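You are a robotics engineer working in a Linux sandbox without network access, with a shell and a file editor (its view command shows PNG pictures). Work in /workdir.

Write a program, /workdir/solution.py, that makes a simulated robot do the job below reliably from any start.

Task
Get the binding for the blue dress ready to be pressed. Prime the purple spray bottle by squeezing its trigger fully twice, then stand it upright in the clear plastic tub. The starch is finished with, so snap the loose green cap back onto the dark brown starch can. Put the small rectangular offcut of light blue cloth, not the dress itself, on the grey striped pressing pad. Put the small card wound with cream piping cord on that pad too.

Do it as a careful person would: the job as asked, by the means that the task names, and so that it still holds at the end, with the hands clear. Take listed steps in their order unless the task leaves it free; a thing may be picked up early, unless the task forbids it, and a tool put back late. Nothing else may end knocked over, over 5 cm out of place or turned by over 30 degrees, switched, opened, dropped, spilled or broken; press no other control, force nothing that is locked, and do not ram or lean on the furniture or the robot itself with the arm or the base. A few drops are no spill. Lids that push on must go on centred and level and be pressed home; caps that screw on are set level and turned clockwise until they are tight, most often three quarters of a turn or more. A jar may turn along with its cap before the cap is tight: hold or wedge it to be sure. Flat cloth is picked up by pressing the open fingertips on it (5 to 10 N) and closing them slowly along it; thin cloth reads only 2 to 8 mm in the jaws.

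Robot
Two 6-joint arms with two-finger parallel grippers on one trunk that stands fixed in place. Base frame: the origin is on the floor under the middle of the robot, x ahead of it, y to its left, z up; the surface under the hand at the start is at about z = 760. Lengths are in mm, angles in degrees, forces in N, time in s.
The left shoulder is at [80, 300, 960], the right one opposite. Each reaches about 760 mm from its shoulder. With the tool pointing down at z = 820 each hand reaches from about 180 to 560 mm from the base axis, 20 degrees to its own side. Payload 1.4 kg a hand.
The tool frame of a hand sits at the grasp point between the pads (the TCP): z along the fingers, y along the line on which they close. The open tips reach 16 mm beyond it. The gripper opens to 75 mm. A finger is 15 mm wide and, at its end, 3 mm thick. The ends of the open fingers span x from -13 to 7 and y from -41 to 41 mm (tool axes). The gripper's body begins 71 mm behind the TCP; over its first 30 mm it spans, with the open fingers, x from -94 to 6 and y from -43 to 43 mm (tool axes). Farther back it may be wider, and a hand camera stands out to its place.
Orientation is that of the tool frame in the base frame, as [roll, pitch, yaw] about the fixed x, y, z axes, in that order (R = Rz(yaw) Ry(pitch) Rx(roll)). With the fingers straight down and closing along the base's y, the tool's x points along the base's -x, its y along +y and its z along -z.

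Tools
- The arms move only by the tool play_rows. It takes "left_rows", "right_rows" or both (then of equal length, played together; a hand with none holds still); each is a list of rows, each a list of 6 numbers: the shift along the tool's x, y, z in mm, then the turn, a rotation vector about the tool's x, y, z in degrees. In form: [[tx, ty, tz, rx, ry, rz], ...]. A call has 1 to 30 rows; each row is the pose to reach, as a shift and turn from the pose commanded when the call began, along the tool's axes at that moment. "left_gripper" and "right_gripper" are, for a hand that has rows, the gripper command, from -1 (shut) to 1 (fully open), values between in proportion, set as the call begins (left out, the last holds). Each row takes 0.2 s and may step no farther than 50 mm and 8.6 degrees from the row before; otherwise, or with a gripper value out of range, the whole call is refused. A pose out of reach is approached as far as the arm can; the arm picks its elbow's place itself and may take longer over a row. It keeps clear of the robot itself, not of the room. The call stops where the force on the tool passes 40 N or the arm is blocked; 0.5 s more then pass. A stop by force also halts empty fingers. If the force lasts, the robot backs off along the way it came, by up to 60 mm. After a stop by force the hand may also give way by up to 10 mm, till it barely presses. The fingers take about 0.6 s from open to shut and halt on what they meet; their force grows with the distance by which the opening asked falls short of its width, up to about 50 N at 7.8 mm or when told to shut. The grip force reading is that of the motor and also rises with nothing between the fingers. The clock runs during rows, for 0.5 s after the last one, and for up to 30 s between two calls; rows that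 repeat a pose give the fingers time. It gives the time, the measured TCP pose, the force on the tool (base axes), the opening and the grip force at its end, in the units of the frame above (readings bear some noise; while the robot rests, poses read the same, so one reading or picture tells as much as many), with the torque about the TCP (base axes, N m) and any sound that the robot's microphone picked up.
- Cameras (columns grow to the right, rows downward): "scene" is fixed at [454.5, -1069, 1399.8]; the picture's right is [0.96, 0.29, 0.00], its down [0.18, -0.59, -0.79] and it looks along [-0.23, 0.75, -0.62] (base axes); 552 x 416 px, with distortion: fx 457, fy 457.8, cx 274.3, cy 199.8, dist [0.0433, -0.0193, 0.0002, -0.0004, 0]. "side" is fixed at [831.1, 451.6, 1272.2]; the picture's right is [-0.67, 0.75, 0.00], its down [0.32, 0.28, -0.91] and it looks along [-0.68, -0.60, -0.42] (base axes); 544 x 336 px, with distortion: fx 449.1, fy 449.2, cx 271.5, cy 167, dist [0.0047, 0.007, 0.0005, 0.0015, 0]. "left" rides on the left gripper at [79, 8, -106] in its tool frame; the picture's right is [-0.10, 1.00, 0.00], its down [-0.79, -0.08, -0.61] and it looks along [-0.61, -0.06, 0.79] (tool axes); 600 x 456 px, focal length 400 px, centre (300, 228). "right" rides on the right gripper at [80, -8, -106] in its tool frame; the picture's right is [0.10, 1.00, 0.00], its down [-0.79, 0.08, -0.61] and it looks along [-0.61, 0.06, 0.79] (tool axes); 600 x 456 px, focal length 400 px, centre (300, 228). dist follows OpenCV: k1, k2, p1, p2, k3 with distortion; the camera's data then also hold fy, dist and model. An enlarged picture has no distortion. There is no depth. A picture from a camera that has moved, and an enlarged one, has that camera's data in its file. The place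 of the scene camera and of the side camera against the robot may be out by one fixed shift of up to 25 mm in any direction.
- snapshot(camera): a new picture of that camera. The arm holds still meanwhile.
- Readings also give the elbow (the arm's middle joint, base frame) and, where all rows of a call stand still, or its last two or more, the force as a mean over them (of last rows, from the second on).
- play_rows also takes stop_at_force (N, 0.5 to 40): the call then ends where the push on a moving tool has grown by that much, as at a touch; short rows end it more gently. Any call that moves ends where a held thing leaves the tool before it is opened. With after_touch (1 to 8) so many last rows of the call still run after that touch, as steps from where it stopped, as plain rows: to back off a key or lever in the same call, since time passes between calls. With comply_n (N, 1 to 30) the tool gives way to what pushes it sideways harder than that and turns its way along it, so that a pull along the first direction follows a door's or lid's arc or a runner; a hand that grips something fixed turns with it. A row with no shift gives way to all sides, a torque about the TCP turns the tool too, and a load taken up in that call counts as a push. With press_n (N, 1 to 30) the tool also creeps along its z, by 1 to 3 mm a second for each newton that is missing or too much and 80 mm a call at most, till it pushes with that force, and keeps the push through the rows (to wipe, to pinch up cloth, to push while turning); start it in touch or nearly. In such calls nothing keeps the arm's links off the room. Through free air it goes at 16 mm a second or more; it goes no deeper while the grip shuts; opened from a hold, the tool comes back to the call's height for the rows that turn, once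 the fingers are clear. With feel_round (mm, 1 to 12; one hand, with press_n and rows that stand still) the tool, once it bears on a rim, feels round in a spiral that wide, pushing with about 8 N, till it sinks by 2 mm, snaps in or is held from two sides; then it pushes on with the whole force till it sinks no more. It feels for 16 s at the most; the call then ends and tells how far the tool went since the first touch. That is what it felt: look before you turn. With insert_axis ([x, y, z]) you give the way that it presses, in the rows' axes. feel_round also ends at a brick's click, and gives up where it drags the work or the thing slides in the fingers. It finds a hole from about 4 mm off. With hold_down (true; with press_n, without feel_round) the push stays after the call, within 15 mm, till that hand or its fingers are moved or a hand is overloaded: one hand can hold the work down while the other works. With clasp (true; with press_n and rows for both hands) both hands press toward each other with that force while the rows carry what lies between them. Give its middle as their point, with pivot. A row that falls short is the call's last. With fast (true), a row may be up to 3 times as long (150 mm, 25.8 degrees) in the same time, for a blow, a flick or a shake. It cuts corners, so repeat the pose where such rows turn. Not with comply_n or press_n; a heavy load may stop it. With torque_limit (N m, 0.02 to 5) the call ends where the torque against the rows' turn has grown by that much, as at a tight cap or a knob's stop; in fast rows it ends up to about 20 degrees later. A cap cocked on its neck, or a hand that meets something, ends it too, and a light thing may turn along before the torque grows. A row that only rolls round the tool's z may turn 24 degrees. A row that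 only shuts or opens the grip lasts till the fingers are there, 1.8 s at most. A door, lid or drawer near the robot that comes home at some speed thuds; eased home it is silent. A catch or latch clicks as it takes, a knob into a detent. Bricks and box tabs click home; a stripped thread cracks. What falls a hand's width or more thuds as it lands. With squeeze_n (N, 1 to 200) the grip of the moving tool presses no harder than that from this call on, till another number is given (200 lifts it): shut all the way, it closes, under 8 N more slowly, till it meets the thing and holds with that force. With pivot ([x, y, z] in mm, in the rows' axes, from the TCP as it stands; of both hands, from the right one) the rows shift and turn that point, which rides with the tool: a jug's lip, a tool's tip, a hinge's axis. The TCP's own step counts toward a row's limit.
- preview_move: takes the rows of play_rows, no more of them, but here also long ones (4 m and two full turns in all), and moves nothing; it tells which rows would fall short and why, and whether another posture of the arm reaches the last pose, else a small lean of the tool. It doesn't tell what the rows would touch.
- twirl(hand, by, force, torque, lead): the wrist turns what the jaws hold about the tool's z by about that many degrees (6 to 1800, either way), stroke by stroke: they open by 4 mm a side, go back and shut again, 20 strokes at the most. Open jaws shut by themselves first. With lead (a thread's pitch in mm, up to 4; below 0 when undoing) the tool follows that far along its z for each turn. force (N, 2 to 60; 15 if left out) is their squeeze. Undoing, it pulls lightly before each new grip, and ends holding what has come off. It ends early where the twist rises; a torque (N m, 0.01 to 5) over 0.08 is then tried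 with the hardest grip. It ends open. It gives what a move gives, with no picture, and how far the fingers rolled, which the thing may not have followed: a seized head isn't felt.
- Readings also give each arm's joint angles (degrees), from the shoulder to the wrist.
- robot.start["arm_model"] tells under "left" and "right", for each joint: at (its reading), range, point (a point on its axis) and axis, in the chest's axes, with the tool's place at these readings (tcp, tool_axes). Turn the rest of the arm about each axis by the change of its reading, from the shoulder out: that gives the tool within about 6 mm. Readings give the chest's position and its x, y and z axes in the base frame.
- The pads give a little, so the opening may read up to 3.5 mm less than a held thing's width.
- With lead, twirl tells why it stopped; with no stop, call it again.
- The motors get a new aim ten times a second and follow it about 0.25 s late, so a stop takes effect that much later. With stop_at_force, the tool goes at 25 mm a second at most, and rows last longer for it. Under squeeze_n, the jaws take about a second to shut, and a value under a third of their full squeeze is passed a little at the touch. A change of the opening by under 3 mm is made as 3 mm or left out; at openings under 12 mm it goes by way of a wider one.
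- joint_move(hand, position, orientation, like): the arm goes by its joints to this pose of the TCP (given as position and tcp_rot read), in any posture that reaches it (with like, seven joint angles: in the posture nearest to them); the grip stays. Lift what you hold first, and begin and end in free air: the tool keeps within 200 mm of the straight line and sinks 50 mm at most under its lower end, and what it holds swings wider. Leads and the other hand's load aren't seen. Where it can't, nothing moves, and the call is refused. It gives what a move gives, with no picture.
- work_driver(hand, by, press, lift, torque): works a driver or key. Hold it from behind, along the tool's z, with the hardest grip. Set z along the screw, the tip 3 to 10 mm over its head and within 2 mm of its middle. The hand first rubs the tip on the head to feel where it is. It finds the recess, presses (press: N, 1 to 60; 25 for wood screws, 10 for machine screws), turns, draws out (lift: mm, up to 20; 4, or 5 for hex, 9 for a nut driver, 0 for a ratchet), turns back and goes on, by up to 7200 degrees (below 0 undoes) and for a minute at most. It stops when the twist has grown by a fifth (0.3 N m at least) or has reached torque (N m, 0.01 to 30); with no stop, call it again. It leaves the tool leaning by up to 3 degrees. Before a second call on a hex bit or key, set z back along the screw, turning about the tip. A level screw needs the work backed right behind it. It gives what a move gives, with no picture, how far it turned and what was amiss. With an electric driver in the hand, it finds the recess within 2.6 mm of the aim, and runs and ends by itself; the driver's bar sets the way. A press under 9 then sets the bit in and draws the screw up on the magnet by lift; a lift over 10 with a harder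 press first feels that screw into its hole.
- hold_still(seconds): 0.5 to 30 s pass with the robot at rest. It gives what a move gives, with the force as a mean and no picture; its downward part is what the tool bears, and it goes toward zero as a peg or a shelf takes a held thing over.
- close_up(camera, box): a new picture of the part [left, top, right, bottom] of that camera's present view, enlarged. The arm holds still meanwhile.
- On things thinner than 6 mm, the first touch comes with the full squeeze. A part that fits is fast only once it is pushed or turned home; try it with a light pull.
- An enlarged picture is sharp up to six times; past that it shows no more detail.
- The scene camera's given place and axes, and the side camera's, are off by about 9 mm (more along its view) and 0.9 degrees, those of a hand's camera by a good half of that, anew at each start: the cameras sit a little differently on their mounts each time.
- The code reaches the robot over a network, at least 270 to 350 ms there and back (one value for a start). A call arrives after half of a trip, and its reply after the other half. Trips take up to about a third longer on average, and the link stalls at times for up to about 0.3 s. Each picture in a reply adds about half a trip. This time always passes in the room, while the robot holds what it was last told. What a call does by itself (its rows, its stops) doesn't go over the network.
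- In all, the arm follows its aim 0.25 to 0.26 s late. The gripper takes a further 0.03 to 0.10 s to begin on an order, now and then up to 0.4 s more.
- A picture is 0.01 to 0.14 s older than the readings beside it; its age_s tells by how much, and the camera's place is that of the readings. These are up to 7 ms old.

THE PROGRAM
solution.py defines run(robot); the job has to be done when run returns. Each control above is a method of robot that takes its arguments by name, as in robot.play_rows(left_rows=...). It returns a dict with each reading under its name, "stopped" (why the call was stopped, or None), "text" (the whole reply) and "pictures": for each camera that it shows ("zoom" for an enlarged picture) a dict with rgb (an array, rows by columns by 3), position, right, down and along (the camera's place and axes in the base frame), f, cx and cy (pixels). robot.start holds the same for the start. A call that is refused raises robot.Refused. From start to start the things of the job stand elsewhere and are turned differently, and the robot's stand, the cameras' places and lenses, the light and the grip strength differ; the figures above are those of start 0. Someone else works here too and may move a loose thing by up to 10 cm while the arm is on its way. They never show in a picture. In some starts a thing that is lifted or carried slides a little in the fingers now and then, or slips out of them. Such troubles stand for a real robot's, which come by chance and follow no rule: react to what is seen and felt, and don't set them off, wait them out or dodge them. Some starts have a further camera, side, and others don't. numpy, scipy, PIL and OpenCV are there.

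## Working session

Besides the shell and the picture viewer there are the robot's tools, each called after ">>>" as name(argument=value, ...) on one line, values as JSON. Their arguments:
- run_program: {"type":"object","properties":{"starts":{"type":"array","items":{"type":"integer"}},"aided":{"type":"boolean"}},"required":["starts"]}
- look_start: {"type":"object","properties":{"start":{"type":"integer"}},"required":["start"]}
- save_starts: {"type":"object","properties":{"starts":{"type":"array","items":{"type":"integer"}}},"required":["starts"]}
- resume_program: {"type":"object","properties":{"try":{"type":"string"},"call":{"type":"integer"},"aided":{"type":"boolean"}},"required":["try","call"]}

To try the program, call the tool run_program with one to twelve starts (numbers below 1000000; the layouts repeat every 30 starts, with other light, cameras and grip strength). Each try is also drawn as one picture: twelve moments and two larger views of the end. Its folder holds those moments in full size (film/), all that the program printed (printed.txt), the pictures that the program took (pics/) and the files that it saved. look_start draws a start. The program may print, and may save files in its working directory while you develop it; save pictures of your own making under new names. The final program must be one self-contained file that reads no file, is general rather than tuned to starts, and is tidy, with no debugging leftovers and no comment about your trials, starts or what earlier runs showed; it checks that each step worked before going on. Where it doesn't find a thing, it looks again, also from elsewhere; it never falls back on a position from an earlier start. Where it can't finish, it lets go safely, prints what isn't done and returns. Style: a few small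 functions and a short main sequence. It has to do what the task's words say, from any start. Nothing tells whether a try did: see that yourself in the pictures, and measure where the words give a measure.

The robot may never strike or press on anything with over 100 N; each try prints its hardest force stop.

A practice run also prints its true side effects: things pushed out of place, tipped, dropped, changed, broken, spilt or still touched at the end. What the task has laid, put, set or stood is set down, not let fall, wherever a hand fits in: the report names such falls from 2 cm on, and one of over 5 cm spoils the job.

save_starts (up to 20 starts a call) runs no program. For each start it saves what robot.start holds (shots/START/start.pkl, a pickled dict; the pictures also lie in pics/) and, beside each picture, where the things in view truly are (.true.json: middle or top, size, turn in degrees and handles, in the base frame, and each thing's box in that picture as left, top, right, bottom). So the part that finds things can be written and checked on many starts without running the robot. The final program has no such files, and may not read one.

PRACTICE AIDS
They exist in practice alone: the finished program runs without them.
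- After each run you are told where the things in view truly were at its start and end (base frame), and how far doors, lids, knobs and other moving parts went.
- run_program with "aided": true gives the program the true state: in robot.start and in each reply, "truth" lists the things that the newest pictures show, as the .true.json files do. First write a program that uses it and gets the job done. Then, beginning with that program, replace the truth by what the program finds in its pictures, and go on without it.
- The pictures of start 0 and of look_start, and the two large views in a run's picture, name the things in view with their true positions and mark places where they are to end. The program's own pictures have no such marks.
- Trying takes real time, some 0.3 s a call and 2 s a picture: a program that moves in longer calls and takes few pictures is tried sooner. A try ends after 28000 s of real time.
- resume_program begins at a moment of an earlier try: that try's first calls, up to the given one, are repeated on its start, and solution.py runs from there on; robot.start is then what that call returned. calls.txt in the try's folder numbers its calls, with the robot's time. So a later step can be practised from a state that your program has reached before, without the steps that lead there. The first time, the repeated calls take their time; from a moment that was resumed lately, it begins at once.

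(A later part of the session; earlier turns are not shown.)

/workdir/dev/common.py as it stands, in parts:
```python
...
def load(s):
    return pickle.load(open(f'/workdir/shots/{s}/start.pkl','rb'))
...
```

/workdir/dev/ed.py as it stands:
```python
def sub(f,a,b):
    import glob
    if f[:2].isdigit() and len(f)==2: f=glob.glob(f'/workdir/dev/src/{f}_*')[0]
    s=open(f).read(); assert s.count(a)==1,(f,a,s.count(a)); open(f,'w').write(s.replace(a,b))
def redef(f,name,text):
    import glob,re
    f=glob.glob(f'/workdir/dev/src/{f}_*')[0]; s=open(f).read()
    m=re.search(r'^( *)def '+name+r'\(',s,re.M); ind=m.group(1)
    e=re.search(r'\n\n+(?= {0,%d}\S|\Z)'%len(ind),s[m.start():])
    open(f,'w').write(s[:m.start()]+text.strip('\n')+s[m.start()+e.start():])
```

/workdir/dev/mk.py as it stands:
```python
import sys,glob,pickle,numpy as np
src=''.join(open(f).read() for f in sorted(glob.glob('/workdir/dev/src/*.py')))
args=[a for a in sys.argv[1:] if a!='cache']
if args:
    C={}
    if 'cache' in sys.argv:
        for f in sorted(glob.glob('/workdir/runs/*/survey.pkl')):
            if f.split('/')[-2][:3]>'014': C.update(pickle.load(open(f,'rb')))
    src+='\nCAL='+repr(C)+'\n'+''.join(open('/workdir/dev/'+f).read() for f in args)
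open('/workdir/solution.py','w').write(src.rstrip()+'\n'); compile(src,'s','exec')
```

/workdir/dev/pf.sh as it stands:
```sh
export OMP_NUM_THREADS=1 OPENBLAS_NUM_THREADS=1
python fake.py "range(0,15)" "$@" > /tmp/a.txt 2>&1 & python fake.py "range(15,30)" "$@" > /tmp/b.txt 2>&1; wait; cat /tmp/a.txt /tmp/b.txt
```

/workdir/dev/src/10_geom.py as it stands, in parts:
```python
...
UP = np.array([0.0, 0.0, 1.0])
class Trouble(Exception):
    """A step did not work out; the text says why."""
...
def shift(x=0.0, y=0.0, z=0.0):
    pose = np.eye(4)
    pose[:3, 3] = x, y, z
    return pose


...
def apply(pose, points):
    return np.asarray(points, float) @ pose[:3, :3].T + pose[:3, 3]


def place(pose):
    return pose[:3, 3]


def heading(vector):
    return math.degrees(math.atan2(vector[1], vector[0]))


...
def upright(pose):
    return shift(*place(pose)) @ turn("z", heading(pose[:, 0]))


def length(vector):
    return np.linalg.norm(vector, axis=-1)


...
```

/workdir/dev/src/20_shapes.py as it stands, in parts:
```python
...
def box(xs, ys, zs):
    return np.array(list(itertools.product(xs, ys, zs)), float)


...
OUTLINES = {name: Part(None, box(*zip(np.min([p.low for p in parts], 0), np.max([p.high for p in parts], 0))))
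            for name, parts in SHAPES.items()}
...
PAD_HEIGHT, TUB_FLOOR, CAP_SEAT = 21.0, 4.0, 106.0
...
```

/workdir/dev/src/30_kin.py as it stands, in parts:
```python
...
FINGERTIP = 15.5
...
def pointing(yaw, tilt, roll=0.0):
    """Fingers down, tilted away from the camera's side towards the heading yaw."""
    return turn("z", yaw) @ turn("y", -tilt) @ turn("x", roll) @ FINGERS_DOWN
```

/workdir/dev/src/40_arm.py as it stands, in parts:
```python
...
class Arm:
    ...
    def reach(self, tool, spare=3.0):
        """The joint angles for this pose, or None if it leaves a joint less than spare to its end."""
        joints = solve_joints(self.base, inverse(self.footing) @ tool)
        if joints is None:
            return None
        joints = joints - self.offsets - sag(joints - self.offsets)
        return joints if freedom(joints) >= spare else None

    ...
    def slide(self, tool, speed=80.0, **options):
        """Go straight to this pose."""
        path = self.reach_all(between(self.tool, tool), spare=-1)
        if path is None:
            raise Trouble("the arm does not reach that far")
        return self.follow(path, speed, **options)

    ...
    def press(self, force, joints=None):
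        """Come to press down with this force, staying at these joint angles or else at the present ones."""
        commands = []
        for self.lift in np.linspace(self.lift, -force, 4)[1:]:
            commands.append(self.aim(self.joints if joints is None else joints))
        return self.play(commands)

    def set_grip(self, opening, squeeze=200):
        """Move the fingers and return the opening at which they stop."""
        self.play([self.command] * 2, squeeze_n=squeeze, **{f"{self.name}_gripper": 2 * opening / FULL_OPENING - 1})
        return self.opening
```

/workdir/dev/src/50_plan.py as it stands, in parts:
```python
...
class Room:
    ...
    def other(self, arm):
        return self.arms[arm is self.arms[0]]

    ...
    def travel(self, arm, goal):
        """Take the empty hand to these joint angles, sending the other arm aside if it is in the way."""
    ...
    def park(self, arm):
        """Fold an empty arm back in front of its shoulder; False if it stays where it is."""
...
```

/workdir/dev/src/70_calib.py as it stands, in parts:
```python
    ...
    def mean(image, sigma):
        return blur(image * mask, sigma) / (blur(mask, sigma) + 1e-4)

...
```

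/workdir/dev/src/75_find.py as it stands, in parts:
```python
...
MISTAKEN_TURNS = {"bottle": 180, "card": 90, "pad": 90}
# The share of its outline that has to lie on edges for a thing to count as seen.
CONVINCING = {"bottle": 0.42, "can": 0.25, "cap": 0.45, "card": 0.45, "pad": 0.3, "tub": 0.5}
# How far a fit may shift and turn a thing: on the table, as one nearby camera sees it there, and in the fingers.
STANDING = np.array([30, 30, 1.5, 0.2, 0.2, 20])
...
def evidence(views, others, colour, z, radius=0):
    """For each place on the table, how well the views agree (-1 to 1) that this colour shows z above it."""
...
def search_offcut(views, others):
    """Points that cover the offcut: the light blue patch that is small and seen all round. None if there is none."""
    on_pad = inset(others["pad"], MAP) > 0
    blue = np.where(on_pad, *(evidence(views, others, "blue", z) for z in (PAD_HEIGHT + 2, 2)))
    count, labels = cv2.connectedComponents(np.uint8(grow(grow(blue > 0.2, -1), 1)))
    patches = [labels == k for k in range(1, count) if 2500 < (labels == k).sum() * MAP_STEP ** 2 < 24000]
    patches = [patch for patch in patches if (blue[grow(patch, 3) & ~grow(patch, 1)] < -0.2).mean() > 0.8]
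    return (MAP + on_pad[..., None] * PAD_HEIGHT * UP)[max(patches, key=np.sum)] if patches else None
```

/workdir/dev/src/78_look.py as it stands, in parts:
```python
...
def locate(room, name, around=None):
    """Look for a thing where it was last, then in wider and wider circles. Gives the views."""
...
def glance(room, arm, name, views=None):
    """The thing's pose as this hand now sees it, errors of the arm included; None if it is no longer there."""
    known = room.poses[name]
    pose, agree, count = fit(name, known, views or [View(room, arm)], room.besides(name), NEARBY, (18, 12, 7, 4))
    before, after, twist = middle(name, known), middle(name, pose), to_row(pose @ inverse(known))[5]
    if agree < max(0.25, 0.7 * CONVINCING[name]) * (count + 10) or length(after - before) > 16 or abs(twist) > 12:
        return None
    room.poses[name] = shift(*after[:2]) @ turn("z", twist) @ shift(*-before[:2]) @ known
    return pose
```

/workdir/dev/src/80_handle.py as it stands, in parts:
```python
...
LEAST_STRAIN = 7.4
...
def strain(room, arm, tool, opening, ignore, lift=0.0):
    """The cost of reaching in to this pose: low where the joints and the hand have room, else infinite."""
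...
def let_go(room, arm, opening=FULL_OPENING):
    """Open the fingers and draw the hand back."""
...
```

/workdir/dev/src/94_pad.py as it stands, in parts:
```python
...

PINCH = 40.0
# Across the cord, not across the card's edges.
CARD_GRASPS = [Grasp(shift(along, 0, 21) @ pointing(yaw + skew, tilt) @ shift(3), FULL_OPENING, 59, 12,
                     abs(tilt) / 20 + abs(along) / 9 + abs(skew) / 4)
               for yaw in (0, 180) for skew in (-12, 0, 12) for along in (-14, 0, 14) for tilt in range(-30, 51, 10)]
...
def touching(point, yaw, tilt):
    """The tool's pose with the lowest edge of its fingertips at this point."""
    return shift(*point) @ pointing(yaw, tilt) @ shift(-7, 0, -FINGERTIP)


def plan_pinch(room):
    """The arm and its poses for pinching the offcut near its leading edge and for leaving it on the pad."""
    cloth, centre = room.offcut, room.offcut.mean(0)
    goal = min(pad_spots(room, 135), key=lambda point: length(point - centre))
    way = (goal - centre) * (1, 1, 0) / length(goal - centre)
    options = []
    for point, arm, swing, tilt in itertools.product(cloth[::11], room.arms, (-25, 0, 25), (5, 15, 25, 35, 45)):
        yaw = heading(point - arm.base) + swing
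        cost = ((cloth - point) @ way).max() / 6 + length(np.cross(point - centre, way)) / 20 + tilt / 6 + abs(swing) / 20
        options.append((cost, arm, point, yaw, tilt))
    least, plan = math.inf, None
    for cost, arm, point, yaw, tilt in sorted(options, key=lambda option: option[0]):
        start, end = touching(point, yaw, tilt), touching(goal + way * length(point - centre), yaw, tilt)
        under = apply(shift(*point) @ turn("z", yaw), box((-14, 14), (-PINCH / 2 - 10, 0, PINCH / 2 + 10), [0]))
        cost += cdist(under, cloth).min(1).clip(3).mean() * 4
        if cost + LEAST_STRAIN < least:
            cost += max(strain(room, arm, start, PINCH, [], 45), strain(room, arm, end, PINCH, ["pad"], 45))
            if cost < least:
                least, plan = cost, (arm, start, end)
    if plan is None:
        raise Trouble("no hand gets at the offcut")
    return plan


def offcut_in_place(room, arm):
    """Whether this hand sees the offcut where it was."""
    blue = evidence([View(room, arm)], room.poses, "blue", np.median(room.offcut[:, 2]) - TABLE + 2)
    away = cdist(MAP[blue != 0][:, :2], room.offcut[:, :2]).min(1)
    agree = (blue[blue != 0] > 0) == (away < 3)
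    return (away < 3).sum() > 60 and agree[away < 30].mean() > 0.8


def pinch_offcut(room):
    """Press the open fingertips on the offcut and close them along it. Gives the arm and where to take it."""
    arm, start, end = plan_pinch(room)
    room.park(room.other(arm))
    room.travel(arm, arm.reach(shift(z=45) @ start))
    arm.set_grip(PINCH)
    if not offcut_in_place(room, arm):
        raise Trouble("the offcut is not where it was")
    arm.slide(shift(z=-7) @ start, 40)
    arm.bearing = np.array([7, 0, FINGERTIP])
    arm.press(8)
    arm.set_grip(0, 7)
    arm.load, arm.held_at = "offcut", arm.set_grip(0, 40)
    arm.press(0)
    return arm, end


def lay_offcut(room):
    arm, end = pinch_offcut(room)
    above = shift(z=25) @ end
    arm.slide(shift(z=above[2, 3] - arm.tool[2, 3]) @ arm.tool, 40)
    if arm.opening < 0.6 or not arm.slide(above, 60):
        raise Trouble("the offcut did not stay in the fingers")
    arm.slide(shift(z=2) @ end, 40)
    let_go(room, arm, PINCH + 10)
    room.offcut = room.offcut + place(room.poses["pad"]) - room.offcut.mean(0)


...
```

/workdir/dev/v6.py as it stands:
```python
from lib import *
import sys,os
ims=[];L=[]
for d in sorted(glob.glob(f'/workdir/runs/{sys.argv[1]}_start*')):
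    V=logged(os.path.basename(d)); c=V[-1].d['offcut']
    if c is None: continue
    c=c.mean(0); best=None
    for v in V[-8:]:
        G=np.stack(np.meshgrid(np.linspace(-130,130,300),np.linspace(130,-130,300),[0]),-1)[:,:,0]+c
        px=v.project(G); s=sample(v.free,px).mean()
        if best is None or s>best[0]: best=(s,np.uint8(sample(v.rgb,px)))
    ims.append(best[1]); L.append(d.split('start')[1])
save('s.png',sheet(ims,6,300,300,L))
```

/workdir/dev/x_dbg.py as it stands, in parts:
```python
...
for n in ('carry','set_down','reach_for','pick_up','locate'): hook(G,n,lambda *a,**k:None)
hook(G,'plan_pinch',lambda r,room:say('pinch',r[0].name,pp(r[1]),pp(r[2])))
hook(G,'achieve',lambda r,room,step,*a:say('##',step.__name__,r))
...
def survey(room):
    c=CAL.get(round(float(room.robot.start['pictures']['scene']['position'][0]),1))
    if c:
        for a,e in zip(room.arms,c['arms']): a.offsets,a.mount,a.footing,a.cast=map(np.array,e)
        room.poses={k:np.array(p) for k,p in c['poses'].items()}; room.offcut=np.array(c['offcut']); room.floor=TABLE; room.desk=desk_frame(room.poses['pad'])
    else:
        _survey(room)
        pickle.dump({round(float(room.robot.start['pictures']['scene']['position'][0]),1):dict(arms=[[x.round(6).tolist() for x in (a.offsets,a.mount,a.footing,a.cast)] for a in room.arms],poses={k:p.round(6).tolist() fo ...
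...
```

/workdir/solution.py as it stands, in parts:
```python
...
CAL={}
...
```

View /workdir/view/s.png

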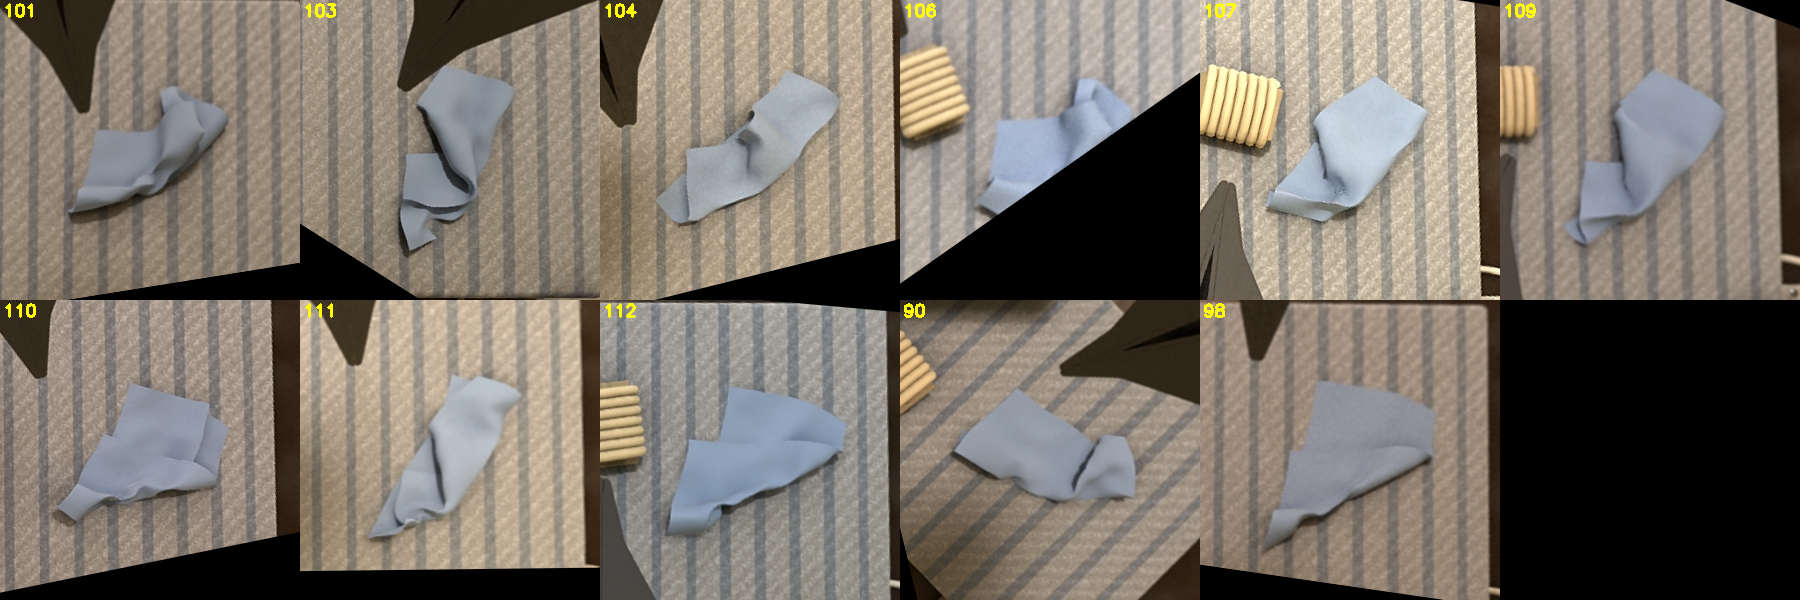

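```bash
cd /workdir/dev; cp -r src /workdir/dev/src_017; cat > /tmp/e1.py <<'EOF'
import sys; sys.path.insert(0,'/workdir/dev')
from ed import *
redef('94','plan_pinch','''
def plan_pinch(room):
    """The arm and its poses for pinching the offcut at its near end, lifting it clear and trailing it onto the pad."""
    cloth, centre = room.offcut, room.offcut.mean(0)
    along = np.linalg.svd((cloth - centre) * (1, 1, 0), full_matrices=False)[2][0]
    along *= np.sign(along @ centre)
    end = centre + along * (((cloth - centre) @ along).min() + 20)
    goal = apply(room.desk, (150, 30, PAD_HEIGHT))
    options = [(length(point - end) / 3 + tilt / 6 + abs(swing) / 12, arm, point, swing + SWING, tilt)
               for point in cloth[::3] for arm in room.arms for swing in range(-40, 41, 20) for tilt in range(5, 46, 10)]
    least, plan = math.inf, None
    for cost, arm, point, swing, tilt in sorted(options, key=lambda option: option[0]):
        if cost + LEAST_STRAIN > least:
            break
        pinch, leave = touching(point, heading(along) + swing, tilt), touching(goal, heading(room.desk[:, 0]) + swing, tilt)
        under = apply(upright(shift(*point) @ pointing(heading(along) + swing, 0)), box((-12, 12), (-PINCH / 2 - 8, 0, PINCH / 2 + 8), [0]))
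        cost += cdist(under, cloth).min(1).clip(3).mean() * 4 - 12
        if cost + LEAST_STRAIN < least and arm.reach(pinch) is not None:
            top = goal[2] + HANGING
            poses = [pinch, shift(z=top - point[2]) @ pinch, shift(*TRAIL * room.desk[:3, 0] + HANGING * UP) @ leave, leave]
            cost += max(strain(room, arm, pose, PINCH, ["pad"] * (pose is leave)) for pose in poses)
            if cost < least:
                least, plan = cost, (arm, *poses)
    if plan is None:
        raise Trouble("no hand gets at the offcut")
    return plan
''')
sub('94','PINCH = 40.0','PINCH, HANGING, TRAIL, SWING = 40.0, 150.0, 110.0, 0')
redef('94','pinch_offcut','''
def pinch_offcut(room, arm, pinch):
    """Press the open fingertips on the offcut and close them along it."""
    room.park(room.other(arm))
    room.travel(arm, arm.reach(shift(z=45) @ pinch))
    arm.set_grip(PINCH)
    if not offcut_in_place(room, arm):
        raise Trouble("the offcut is not where it was")
    arm.slide(shift(z=-7) @ pinch, 40)
    arm.bearing = np.array([7, 0, FINGERTIP])
    arm.press(8)
    arm.set_grip(0, 7)
    arm.load, arm.held_at = "offcut", arm.set_grip(0, 40)
    arm.press(0)
''')
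redef('94','lay_offcut','''
def lay_offcut(room):
    arm, pinch, *way, leave = plan_pinch(room)
    pinch_offcut(room, arm, pinch)
    for pose in [*way, shift(z=3) @ leave]:
        if not arm.slide(pose, 60) or arm.opening < 0.6:
            raise Trouble("the offcut did not stay in the fingers")
    let_go(room, arm, PINCH + 10)
    room.offcut = room.offcut + place(room.poses["pad"]) - room.offcut.mean(0)
''')
sub('94','FULL_OPENING, 59, 12,\n                     abs(tilt)','FULL_OPENING,\n                     60 + abs(skew) / 5, 12, abs(tilt)')
sub('75','''    blue = np.where(on_pad, *(evidence(views, others, "blue", z) for z in (PAD_HEIGHT + 2, 2)))''',
'''    tall = {name: pose for name, pose in others.items() if OUTLINES[name].high[2] > 100}
    blue = np.where(on_pad, *(evidence(views, tall, "blue", z) for z in (PAD_HEIGHT + 2, 2)))''')
sub('75','''# How far a fit may''','''STILL_THERE = {"bottle": 0.24, "can": 0.22, "cap": 0.32, "card": 0.32, "tub": 0.35}
# How far a fit may''')
sub('75','for a thing to count as seen.','for a thing to count as found, and as still in its place.')
sub('78','max(0.25, 0.7 * CONVINCING[name]) * (count + 10)','STILL_THERE[name] * (count + 10)')
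EOF
python /tmp/e1.py; time bash pf.sh lay_offcut; cat > x_t.py <<'EOF'
def trial(room):
    global PINCH,SWING,TRAIL,HANGING
    k=sorted(CAL).index(round(float(room.robot.start['pictures']['scene']['position'][0]),1))
    PINCH,SWING,TRAIL,HANGING=VAR[k%len(VAR)]; print(PINCH,SWING,TRAIL,HANGING)
    lay_offcut(room); locate(room,'offcut')
VAR=[(40,0,110,150),(28,0,110,150),(30,70,110,140)]
EOF
```

```text
0 cloR15/f49 7s
1 cloR35/f56 1s
2 cloR35/f47 1s
3 cloR25/f56 1s
4 cloR25/f56 3s
5 cloR35/f66 5s
6 cloR35/f54 1s
7 cloR35/f67 1s
8 cloR25/f62 0s
9 cloR35/f37 1s
10 cloR35/f65 1s
11 cloR45/f54 3s
12 cloR35/f64 4s
13 cloR35/f55 0s
14 cloR45/f55 1s
15 cloR35/f49 10s
16 cloR35/f56 1s
17 cloR45/f39 6s
18 cloR35/f47 0s
19 cloR35/f72 1s
20 cloR35/f37 1s
21 cloR35/f72 1s
22 cloR35/f56 1s
23 cloR25/f60 3s
24 cloR35/f60 6s
25 cloR35/f60 10s
26 cloR35/f71 2s
27 cloR35/f47 1s
28 cloR35/f56 1s
29 cloR25/f55 1s
real	0m49.223s
user	1m22.015s
sys	0m0.243s
```

```bash
cd /workdir/dev; python - <<'EOF'
import glob,pickle
C={}
for f in sorted(glob.glob('/workdir/runs/*/survey.pkl')):
    if f.split('/')[-2][:3]>'014':
        for k in pickle.load(open(f,'rb')): C[k]=f.split('/')[-2].split('start')[1]
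K=sorted(C)
for j in range(3): print(j,[C[k] for k in K[j::3]])
EOF
python mk.py cache x_dbg.py x_t.py
```

```text
0 ['111', '69', '104', '70', '87', '106', '62', '101']
1 ['78', '90', '66', '72', '64', '63', '103', '110']
2 ['107', '67', '61', '109', '98', '112', '65']
```

>>> run_program(starts=[111,104,66,103,109,98])

```text
start 111: the program ran to its end; ended at 48 s after 21 calls; force stops 0; side effects: none; picture: runs/018_start111/film.png
truly, at the start (base frame, mm): small spray bottle middle [467.0, 72.0, 861.0], turned 23.0 degrees; small spray bottle trigger middle [440.0, 61.0, 918.0], turned to -0.0 degrees (shut 0.0, open 20.0); notions tub top [410.0, 180.0, 764.0], turned -4.0 degrees; starch can middle [453.0, -63.0, 823.0], turned 145.0 degrees; blue offcut middle [605.0, -154.0, 761.0], its own corners [[518.0, -214.0, 761.0], [685.0, -209.0, 767.0], [691.0, -104.0, 760.0], [524.0, -107.0, 760.0]], 100% lying open; pressing pad top [483.0, -360.0, 781.0], turned 0.0 degrees; card of piping cord middle [341.0, -81.0, 775.0], turned 125.0 degrees; spray button middle [453.0, -63.0, 891.0], slid to -0.0 (shut 0.0, open 2.0); marker pen middle [350.0, 500.0, 769.0], turned -90.0 degrees; starch can cap middle [340.0, 40.0, 777.0], turned -90.0 degrees; pressing pad middle [483.0, -360.0, 772.0], turned 0.0 degrees; purple clip jaw middle [350.0, 698.0, 772.0], turned to -0.0 degrees (shut 0.0, open 32.0); fabric clip middle [350.0, 697.0, 764.0], turned -90.0 degrees; notions tub middle [410.0, 180.0, 785.0], turned 0.0 degrees
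truly, at the end (base frame, mm): small spray bottle middle [467.0, 72.0, 861.0], turned 23.0 degrees; small spray bottle trigger middle [440.0, 61.0, 918.0], turned to -0.0 degrees (shut 0.0, open 20.0); notions tub top [410.0, 180.0, 764.0], turned -4.0 degrees; starch can middle [453.0, -63.0, 823.0], turned 145.0 degrees; blue offcut middle [541.0, -330.0, 786.0], its own corners [[457.0, -362.0, 797.0], [586.0, -357.0, 782.0], [608.0, -297.0, 780.0], [480.0, -301.0, 780.0]], 82% lying open; pressing pad top [483.0, -360.0, 781.0], turned 0.0 degrees; card of piping cord middle [341.0, -81.0, 775.0], turned 125.0 degrees; spray button middle [453.0, -63.0, 891.0], slid to -0.0 (shut 0.0, open 2.0); pressing pad middle [483.0, -360.0, 772.0], turned 0.0 degrees; notions tub middle [410.0, 180.0, 785.0], turned 0.0 degrees; marker pen middle [350.0, 500.0, 769.0], turned -90.0 degrees; sewing machine plug middle [650.0, -550.0, 809.0], turned -90.0 degrees; starch can cap middle [340.0, 40.0, 777.0], turned -90.0 degrees
truly, parts that move: small spray bottle trigger turns from 0 (shut) to 20 (open) degrees: -0 at the start, -0 to -0 on the way, -0 at the end; spray button slides from 0 (shut) to 2 (open) mm: -0 at the start, -0 to -0 on the way, -0 at the end; purple clip jaw turns from 0 (shut) to 32 (open) degrees: -0 at the start, -0 to -0 on the way, -0 at the end; bobbin cover slides from 0 (shut) to 38 (open) mm: 0 at the start, 0 to 0 on the way, 0 at the end; start button slides from 0 (shut) to 2 (open) mm: -0 at the start, -0 to -0 on the way, -0 at the end; middle desk pedestal drawer slides from 0 (shut) to 455 (open) mm: 0 at the start, 0 to 0 on the way, 0 at the end; reverse lever slides from 0 (shut) to 12 (open) mm: -0 at the start, -0 to -0 on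 the way, -0 at the end; stitch pattern dial turns from 0 (shut) to 90 (open) degrees: 0 at the start, 0 to 0 on the way, 0 at the end
40 0 110 150

start 104: the program ran to its end; ended at 50 s after 21 calls; force stops 0; side effects: none; picture: runs/018_start104/film.png
truly, at the start (base frame, mm): small spray bottle middle [489.0, 164.0, 861.0], turned 8.0 degrees; small spray bottle trigger middle [459.0, 160.0, 918.0], turned to -0.0 degrees (shut 0.0, open 20.0); notions tub top [460.0, 280.0, 764.0], turned -4.0 degrees; starch can middle [379.0, 53.0, 823.0], turned 131.0 degrees; blue offcut middle [655.0, -54.0, 761.0], its own corners [[568.0, -114.0, 761.0], [735.0, -109.0, 767.0], [741.0, -4.0, 760.0], [574.0, -7.0, 760.0]], 100% lying open; pressing pad top [533.0, -260.0, 781.0], turned 0.0 degrees; card of piping cord middle [476.0, 55.0, 775.0], turned -148.0 degrees; marker pen middle [400.0, 600.0, 769.0], turned -90.0 degrees; starch can cap middle [390.0, 140.0, 777.0], turned -90.0 degrees; notions tub middle [460.0, 280.0, 785.0], turned 0.0 degrees; pressing pad middle [533.0, -260.0, 772.0], turned 0.0 degrees
truly, at the end (base frame, mm): small spray bottle middle [489.0, 164.0, 861.0], turned 8.0 degrees; small spray bottle trigger middle [459.0, 160.0, 918.0], turned to -0.0 degrees (shut 0.0, open 20.0); notions tub top [460.0, 280.0, 764.0], turned -4.0 degrees; starch can middle [379.0, 53.0, 823.0], turned 131.0 degrees; blue offcut middle [598.0, -250.0, 789.0], its own corners [[500.0, -278.0, 784.0], [631.0, -260.0, 782.0], [667.0, -213.0, 784.0], [562.0, -210.0, 780.0]], 77% lying open; pressing pad top [533.0, -260.0, 781.0], turned 0.0 degrees; card of piping cord middle [476.0, 55.0, 775.0], turned -148.0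 degrees; pressing pad middle [533.0, -260.0, 772.0], turned 0.0 degrees; sewing machine plug middle [700.0, -450.0, 809.0], turned -90.0 degrees; starch can cap middle [390.0, 140.0, 777.0], turned -90.0 degrees; notions tub middle [460.0, 280.0, 785.0], turned 0.0 degrees
truly, parts that move: small spray bottle trigger turns from 0 (shut) to 20 (open) degrees: -0 at the start, -0 to -0 on the way, -0 at the end; top desk pedestal drawer slides from 0 (shut) to 455 (open) mm: 0 at the start, 0 to 0 on the way, 0 at the end; bobbin cover slides from 0 (shut) to 38 (open) mm: 0 at the start, 0 to 0 on the way, 0 at the end; start button slides from 0 (shut) to 2 (open) mm: -0 at the start, -0 to -0 on the way, -0 at the end; middle desk pedestal drawer slides from 0 (shut) to 455 (open) mm: 0 at the start, 0 to 0 on the way, 0 at the end; reverse lever slides from 0 (shut) to 12 (open) mm: -0 at the start, -0 to -0 on the way, -0 at the end; presser foot lever turns from 0 (shut) to 20 (open) degrees: 14 at the start, 14 to 14 on the way, 14 at the end; stitch pattern dial turns from 0 (shut) to 90 (open) degrees: 0 at the start, 0 to 0 on the way, 0 at the end
40 0 110 150

start 66: the program ran to its end; ended at 48 s after 21 calls; force stops 0; side effects: none; picture: runs/018_start66/film.png
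truly, at the start (base frame, mm): small spray bottle middle [509.0, -27.0, 861.0], turned 178.0 degrees; small spray bottle trigger middle [539.0, -28.0, 918.0], turned to -0.0 degrees (shut 0.0, open 20.0); notions tub top [460.0, 180.0, 764.0], turned -4.0 degrees; starch can middle [365.0, -46.0, 823.0], turned -129.0 degrees; blue offcut middle [655.0, -154.0, 761.0], its own corners [[568.0, -214.0, 761.0], [735.0, -209.0, 767.0], [741.0, -104.0, 760.0], [574.0, -107.0, 760.0]], 100% lying open; pressing pad top [533.0, -360.0, 781.0], turned 0.0 degrees; card of piping cord middle [494.0, -134.0, 775.0], turned 104.0 degrees; spray button middle [365.0, -46.0, 891.0], slid to -0.0 (shut 0.0, open 2.0); starch can cap middle [390.0, 40.0, 777.0], turned -90.0 degrees; notions tub middle [460.0, 180.0, 785.0], turned 0.0 degrees; pressing pad middle [533.0, -360.0, 772.0], turned 0.0 degrees
truly, at the end (base frame, mm): small spray bottle middle [509.0, -27.0, 861.0], turned 178.0 degrees; small spray bottle trigger middle [539.0, -28.0, 918.0], turned to -0.0 degrees (shut 0.0, open 20.0); notions tub top [460.0, 180.0, 764.0], turned -4.0 degrees; starch can middle [365.0, -46.0, 823.0], turned -129.0 degrees; blue offcut middle [595.0, -333.0, 786.0], its own corners [[502.0, -374.0, 782.0], [612.0, -349.0, 782.0], [681.0, -296.0, 780.0], [538.0, -278.0, 780.0]], 83% lying open; pressing pad top [533.0, -360.0, 781.0], turned 0.0 degrees; card of piping cord middle [494.0, -134.0, 775.0], turned 104.0 degrees; pressing pad middle [533.0, -360.0, 772.0], turned 0.0 degrees; sewing machine plug middle [700.0, -550.0, 809.0], turned -90.0 degrees; spray button middle [365.0, -46.0, 891.0], slid to -0.0 (shut 0.0, open 2.0); notions tub middle [460.0, 180.0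, 785.0], turned 0.0 degrees; marker pen middle [400.0, 500.0, 769.0], turned -90.0 degrees; starch can cap middle [390.0, 40.0, 777.0], turned -90.0 degrees
truly, parts that move: small spray bottle trigger turns from 0 (shut) to 20 (open) degrees: -0 at the start, -0 to -0 on the way, -0 at the end; spray button slides from 0 (shut) to 2 (open) mm: -0 at the start, -0 to -0 on the way, -0 at the end; top desk pedestal drawer slides from 0 (shut) to 455 (open) mm: 0 at the start, 0 to 0 on the way, 0 at the end; bobbin cover slides from 0 (shut) to 38 (open) mm: 0 at the start, 0 to 0 on the way, 0 at the end; start button slides from 0 (shut) to 2 (open) mm: -0 at the start, -0 to -0 on the way, -0 at the end; stitch pattern dial turns from 0 (shut) to 90 (open) degrees: 0 at the start, 0 to 0 on the way, 0 at the end; stitch length dial turns from 0 (shut) to 180 (open) degrees: 0 at the start, 0 to 0 on the way, 0 at the end; reverse lever slides from 0 (shut) to 12 (open) mm: -0 at the start, -0 to -0 on the way, -0 at the end
28 0 110 150

start 103: the program ran to its end; ended at 52 s after 21 calls; force stops 0; side effects: none; picture: runs/018_start103/film.png
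truly, at the start (base frame, mm): small spray bottle middle [477.0, -59.0, 861.0], turned 91.0 degrees; small spray bottle trigger middle [478.0, -89.0, 918.0], turned to -0.0 degrees (shut 0.0, open 20.0); notions tub top [460.0, 180.0, 764.0], turned -4.0 degrees; starch can middle [391.0, -41.0, 823.0], turned 152.0 degrees; blue offcut middle [655.0, -154.0, 761.0], its own corners [[568.0, -214.0, 761.0], [735.0, -209.0, 767.0], [741.0, -104.0, 760.0], [574.0, -107.0, 760.0]], 100% lying open; pressing pad top [533.0, -360.0, 781.0], turned 0.0 degrees; card of piping cord middle [389.0, -147.0, 775.0], turned -72.0 degrees; spray button middle [391.0, -41.0, 891.0], slid to -0.0 (shut 0.0, open 2.0); starch can cap middle [390.0, 40.0, 777.0], turned -90.0 degrees; notions tub middle [460.0, 180.0, 785.0], turned 0.0 degrees; pressing pad middle [533.0, -360.0, 772.0], turned 0.0 degrees
truly, at the end (base frame, mm): small spray bottle middle [477.0, -59.0, 861.0], turned 91.0 degrees; small spray bottle trigger middle [478.0, -89.0, 918.0], turned to -0.0 degrees (shut 0.0, open 20.0); notions tub top [460.0, 180.0, 764.0], turned -4.0 degrees; starch can middle [391.0, -41.0, 823.0], turned 152.0 degrees; blue offcut middle [595.0, -344.0, 788.0], its own corners [[506.0, -393.0, 783.0], [630.0, -371.0, 782.0], [664.0, -297.0, 784.0], [534.0, -294.0, 780.0]], 80% lying open; pressing pad top [533.0, -360.0, 781.0], turned 0.0 degrees; card of piping cord middle [389.0, -147.0, 775.0], turned -72.0 degrees; pressing pad middle [533.0, -360.0, 772.0], turned 0.0 degrees; sewing machine plug middle [700.0, -550.0, 809.0], turned -90.0 degrees; spray button middle [391.0, -41.0, 891.0], slid to -0.0 (shut 0.0, open 2.0); notions tub middle [460.0, 180.0, 785.0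], turned 0.0 degrees; marker pen middle [400.0, 500.0, 769.0], turned -90.0 degrees; starch can cap middle [390.0, 40.0, 777.0], turned -90.0 degrees
truly, parts that move: small spray bottle trigger turns from 0 (shut) to 20 (open) degrees: -0 at the start, -0 to -0 on the way, -0 at the end; spray button slides from 0 (shut) to 2 (open) mm: -0 at the start, -0 to -0 on the way, -0 at the end; top desk pedestal drawer slides from 0 (shut) to 455 (open) mm: 0 at the start, 0 to 0 on the way, 0 at the end; bobbin cover slides from 0 (shut) to 38 (open) mm: 0 at the start, 0 to 0 on the way, 0 at the end; start button slides from 0 (shut) to 2 (open) mm: -0 at the start, -0 to -0 on the way, -0 at the end; middle desk pedestal drawer slides from 0 (shut) to 455 (open) mm: 0 at the start, 0 to 0 on the way, 0 at the end; stitch pattern dial turns from 0 (shut) to 90 (open) degrees: 0 at the start, 0 to 0 on the way, 0 at the end; stitch length dial turns from 0 (shut) to 180 (open) degrees: 0 at the start, 0 to 0 on the way, 0 at the end
28 0 110 150

start 109: the program ran to its end; ended at 51 s after 21 calls; force stops 0; side effects: none; picture: runs/018_start109/film.png
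truly, at the start (base frame, mm): small spray bottle middle [481.0, 66.0, 861.0], turned -11.0 degrees; small spray bottle trigger middle [452.0, 71.0, 918.0], turned to -0.0 degrees (shut 0.0, open 20.0); notions tub top [410.0, 180.0, 764.0], turned -4.0 degrees; starch can middle [320.0, -58.0, 823.0], turned 25.0 degrees; blue offcut middle [605.0, -154.0, 761.0], its own corners [[518.0, -214.0, 761.0], [685.0, -209.0, 767.0], [691.0, -104.0, 760.0], [524.0, -107.0, 760.0]], 100% lying open; pressing pad top [483.0, -360.0, 781.0], turned 0.0 degrees; card of piping cord middle [451.0, -99.0, 775.0], turned 0.0 degrees; spray button middle [320.0, -58.0, 891.0], slid to -0.0 (shut 0.0, open 2.0); starch can cap middle [340.0, 40.0, 777.0], turned -90.0 degrees; notions tub middle [410.0, 180.0, 785.0], turned 0.0 degrees; pressing pad middle [483.0, -360.0, 772.0], turned 0.0 degrees; marker pen middle [350.0, 500.0, 769.0], turned -90.0 degrees
truly, at the end (base frame, mm): small spray bottle middle [481.0, 66.0, 861.0], turned -11.0 degrees; small spray bottle trigger middle [452.0, 71.0, 918.0], turned to -0.0 degrees (shut 0.0, open 20.0); notions tub top [410.0, 180.0, 764.0], turned -4.0 degrees; starch can middle [320.0, -58.0, 823.0], turned 25.0 degrees; blue offcut middle [540.0, -321.0, 788.0], its own corners [[449.0, -364.0, 782.0], [597.0, -358.0, 782.0], [612.0, -276.0, 780.0], [511.0, -343.0, 783.0]], 71% lying open; pressing pad top [483.0, -360.0, 781.0], turned 0.0 degrees; card of piping cord middle [451.0, -99.0, 775.0], turned 0.0 degrees; pressing pad middle [483.0, -360.0, 772.0], turned 0.0 degrees; spray button middle [320.0, -58.0, 891.0], slid to -0.0 (shut 0.0, open 2.0); notions tub middle [410.0, 180.0, 785.0], turned 0.0 degrees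; marker pen middle [350.0, 500.0, 769.0], turned -90.0 degrees; sewing machine plug middle [650.0, -550.0, 809.0], turned -90.0 degrees; starch can cap middle [340.0, 40.0, 777.0], turned -90.0 degrees
truly, parts that move: small spray bottle trigger turns from 0 (shut) to 20 (open) degrees: -0 at the start, -0 to -0 on the way, -0 at the end; spray button slides from 0 (shut) to 2 (open) mm: -0 at the start, -0 to -0 on the way, -0 at the end; top desk pedestal drawer slides from 0 (shut) to 455 (open) mm: 0 at the start, 0 to 0 on the way, 0 at the end; bobbin cover slides from 0 (shut) to 38 (open) mm: 0 at the start, 0 to 0 on the way, 0 at the end; start button slides from 0 (shut) to 2 (open) mm: -0 at the start, -0 to -0 on the way, -0 at the end; middle desk pedestal drawer slides from 0 (shut) to 455 (open) mm: 0 at the start, 0 to 0 on the way, 0 at the end; stitch length dial turns from 0 (shut) to 180 (open) degrees: 0 at the start, 0 to 0 on the way, 0 at the end; stitch pattern dial turns from 0 (shut) to 90 (open) degrees: 0 at the start, 0 to 0 on the way, 0 at the end
30 70 110 140

start 98: the program ran to its end; ended at 49 s after 21 calls; force stops 0; side effects: none; picture: runs/018_start98/film.png
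truly, at the start (base frame, mm): small spray bottle middle [394.0, 113.0, 861.0], turned -168.0 degrees; small spray bottle trigger middle [423.0, 119.0, 918.0], turned to -0.0 degrees (shut 0.0, open 20.0); notions tub top [360.0, 230.0, 764.0], turned -4.0 degrees; starch can middle [444.0, 18.0, 823.0], turned -41.0 degrees; blue offcut middle [555.0, -104.0, 761.0], its own corners [[468.0, -164.0, 761.0], [635.0, -159.0, 767.0], [641.0, -54.0, 760.0], [474.0, -57.0, 760.0]], 100% lying open; pressing pad top [433.0, -310.0, 781.0], turned 0.0 degrees; card of piping cord middle [364.0, -102.0, 775.0], turned -161.0 degrees; spray button middle [444.0, 18.0, 891.0], slid to -0.0 (shut 0.0, open 2.0); marker pen middle [300.0, 550.0, 769.0], turned -90.0 degrees; starch can cap middle [290.0, 90.0, 777.0], turned -90.0 degrees; notions tub middle [360.0, 230.0, 785.0], turned 0.0 degrees; pressing pad middle [433.0, -310.0, 772.0], turned 0.0 degrees; purple clip jaw middle [300.0, 748.0, 772.0], turned to -0.0 degrees (shut 0.0, open 32.0); fabric clip middle [300.0, 747.0, 764.0], turned -90.0 degrees; sewing pin middle [510.0, 715.0, 761.0], turned 78.0 degrees; empty bobbin middle [300.0, 850.0, 766.0], turned -90.0 degrees
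truly, at the end (base frame, mm): small spray bottle middle [394.0, 113.0, 861.0], turned -168.0 degrees; small spray bottle trigger middle [423.0, 119.0, 918.0], turned to -0.0 degrees (shut 0.0, open 20.0); notions tub top [360.0, 230.0, 764.0], turned -4.0 degrees; starch can middle [444.0, 18.0, 823.0], turned -41.0 degrees; blue offcut middle [476.0, -266.0, 788.0], its own corners [[411.0, -329.0, 794.0], [518.0, -316.0, 783.0], [555.0, -238.0, 805.0], [454.0, -255.0, 788.0]], 57% lying open; pressing pad top [433.0, -310.0, 781.0], turned 0.0 degrees; card of piping cord middle [364.0, -102.0, 775.0], turned -161.0 degrees; pressing pad middle [433.0, -310.0, 772.0], turned 0.0 degrees; sewing machine plug middle [600.0, -500.0, 809.0], turned -90.0 degrees; notions tub middle [360.0, 230.0, 785.0], turned 0.0 degrees; starch can cap middle [290.0, 90.0, 777.0], turned -90.0 degrees; spray button middle [444.0, 18.0, 891.0], slid to -0.0 (shut 0.0, open 2.0); marker pen middle [300.0, 550.0, 769.0], turned -90.0 degrees
truly, parts that move: small spray bottle trigger turns from 0 (shut) to 20 (open) degrees: -0 at the start, -0 to -0 on the way, -0 at the end; spray button slides from 0 (shut) to 2 (open) mm: -0 at the start, -0 to -0 on the way, -0 at the end; purple clip jaw turns from 0 (shut) to 32 (open) degrees: -0 at the start, -0 to -0 on the way, -0 at the end; bobbin cover slides from 0 (shut) to 38 (open) mm: 0 at the start, 0 to 0 on the way, 0 at the end; reverse lever slides from 0 (shut) to 12 (open) mm: -0 at the start, -0 to -0 on the way, -0 at the end; presser foot lever turns from 0 (shut) to 20 (open) degrees: 14 at the start, 14 to 14 on the way, 14 at the end; stitch length dial turns from 0 (shut) to 180 (open) degrees: 0 at the start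, 0 to 0 on the way, 0 at the end; stitch pattern dial turns from 0 (shut) to 90 (open) degrees: 0 at the start, 0 to 0 on the way, 0 at the end
30 70 110 140
```

```bash
cd /workdir/dev; python v6.py 018; grep -hE 'pinch|grip|TROUBLE' /workdir/runs/018*/log.txt
```

```text
0 pinch right [ 576.9 -156.4  776.7] y-173 l145.0 [ 576.9 -156.4  947.7] y-173 l145.0
19   grip 1.7 19.2
21   grip 1.7 35.7
0 pinch right [580.9 -64.4 776.7] y-172 l145.0 [580.9 -64.4 947.7] y-172 l145.0
18   grip 2.4 5.5
19   grip 1.6 33.9
0 pinch right [ 537.5 -162.   776.7] y-142 l145.0 [ 537.5 -162.   937.7] y-142 l145.0
21   grip 2.1 7.7
22   grip 1.8 31.3
0 pinch right [ 532.9 -164.4  776.7] y-172 l145.0 [ 532.9 -164.4  947.7] y-172 l145.0
17   grip 2.3 5.8
19   grip 1.9 36.3
0 pinch right [ 580.9 -164.3  776.7] y-174 l145.0 [ 580.9 -164.3  947.7] y-174 l145.0
17   grip 2.5 7.2
19   grip 1.7 37.0
0 pinch right [ 483.9 -120.2  777. ] y-124 l155.0 [ 483.9 -120.2  938. ] y-124 l155.0
19   grip 2.0 7.8
20   grip 1.5 30.2
```

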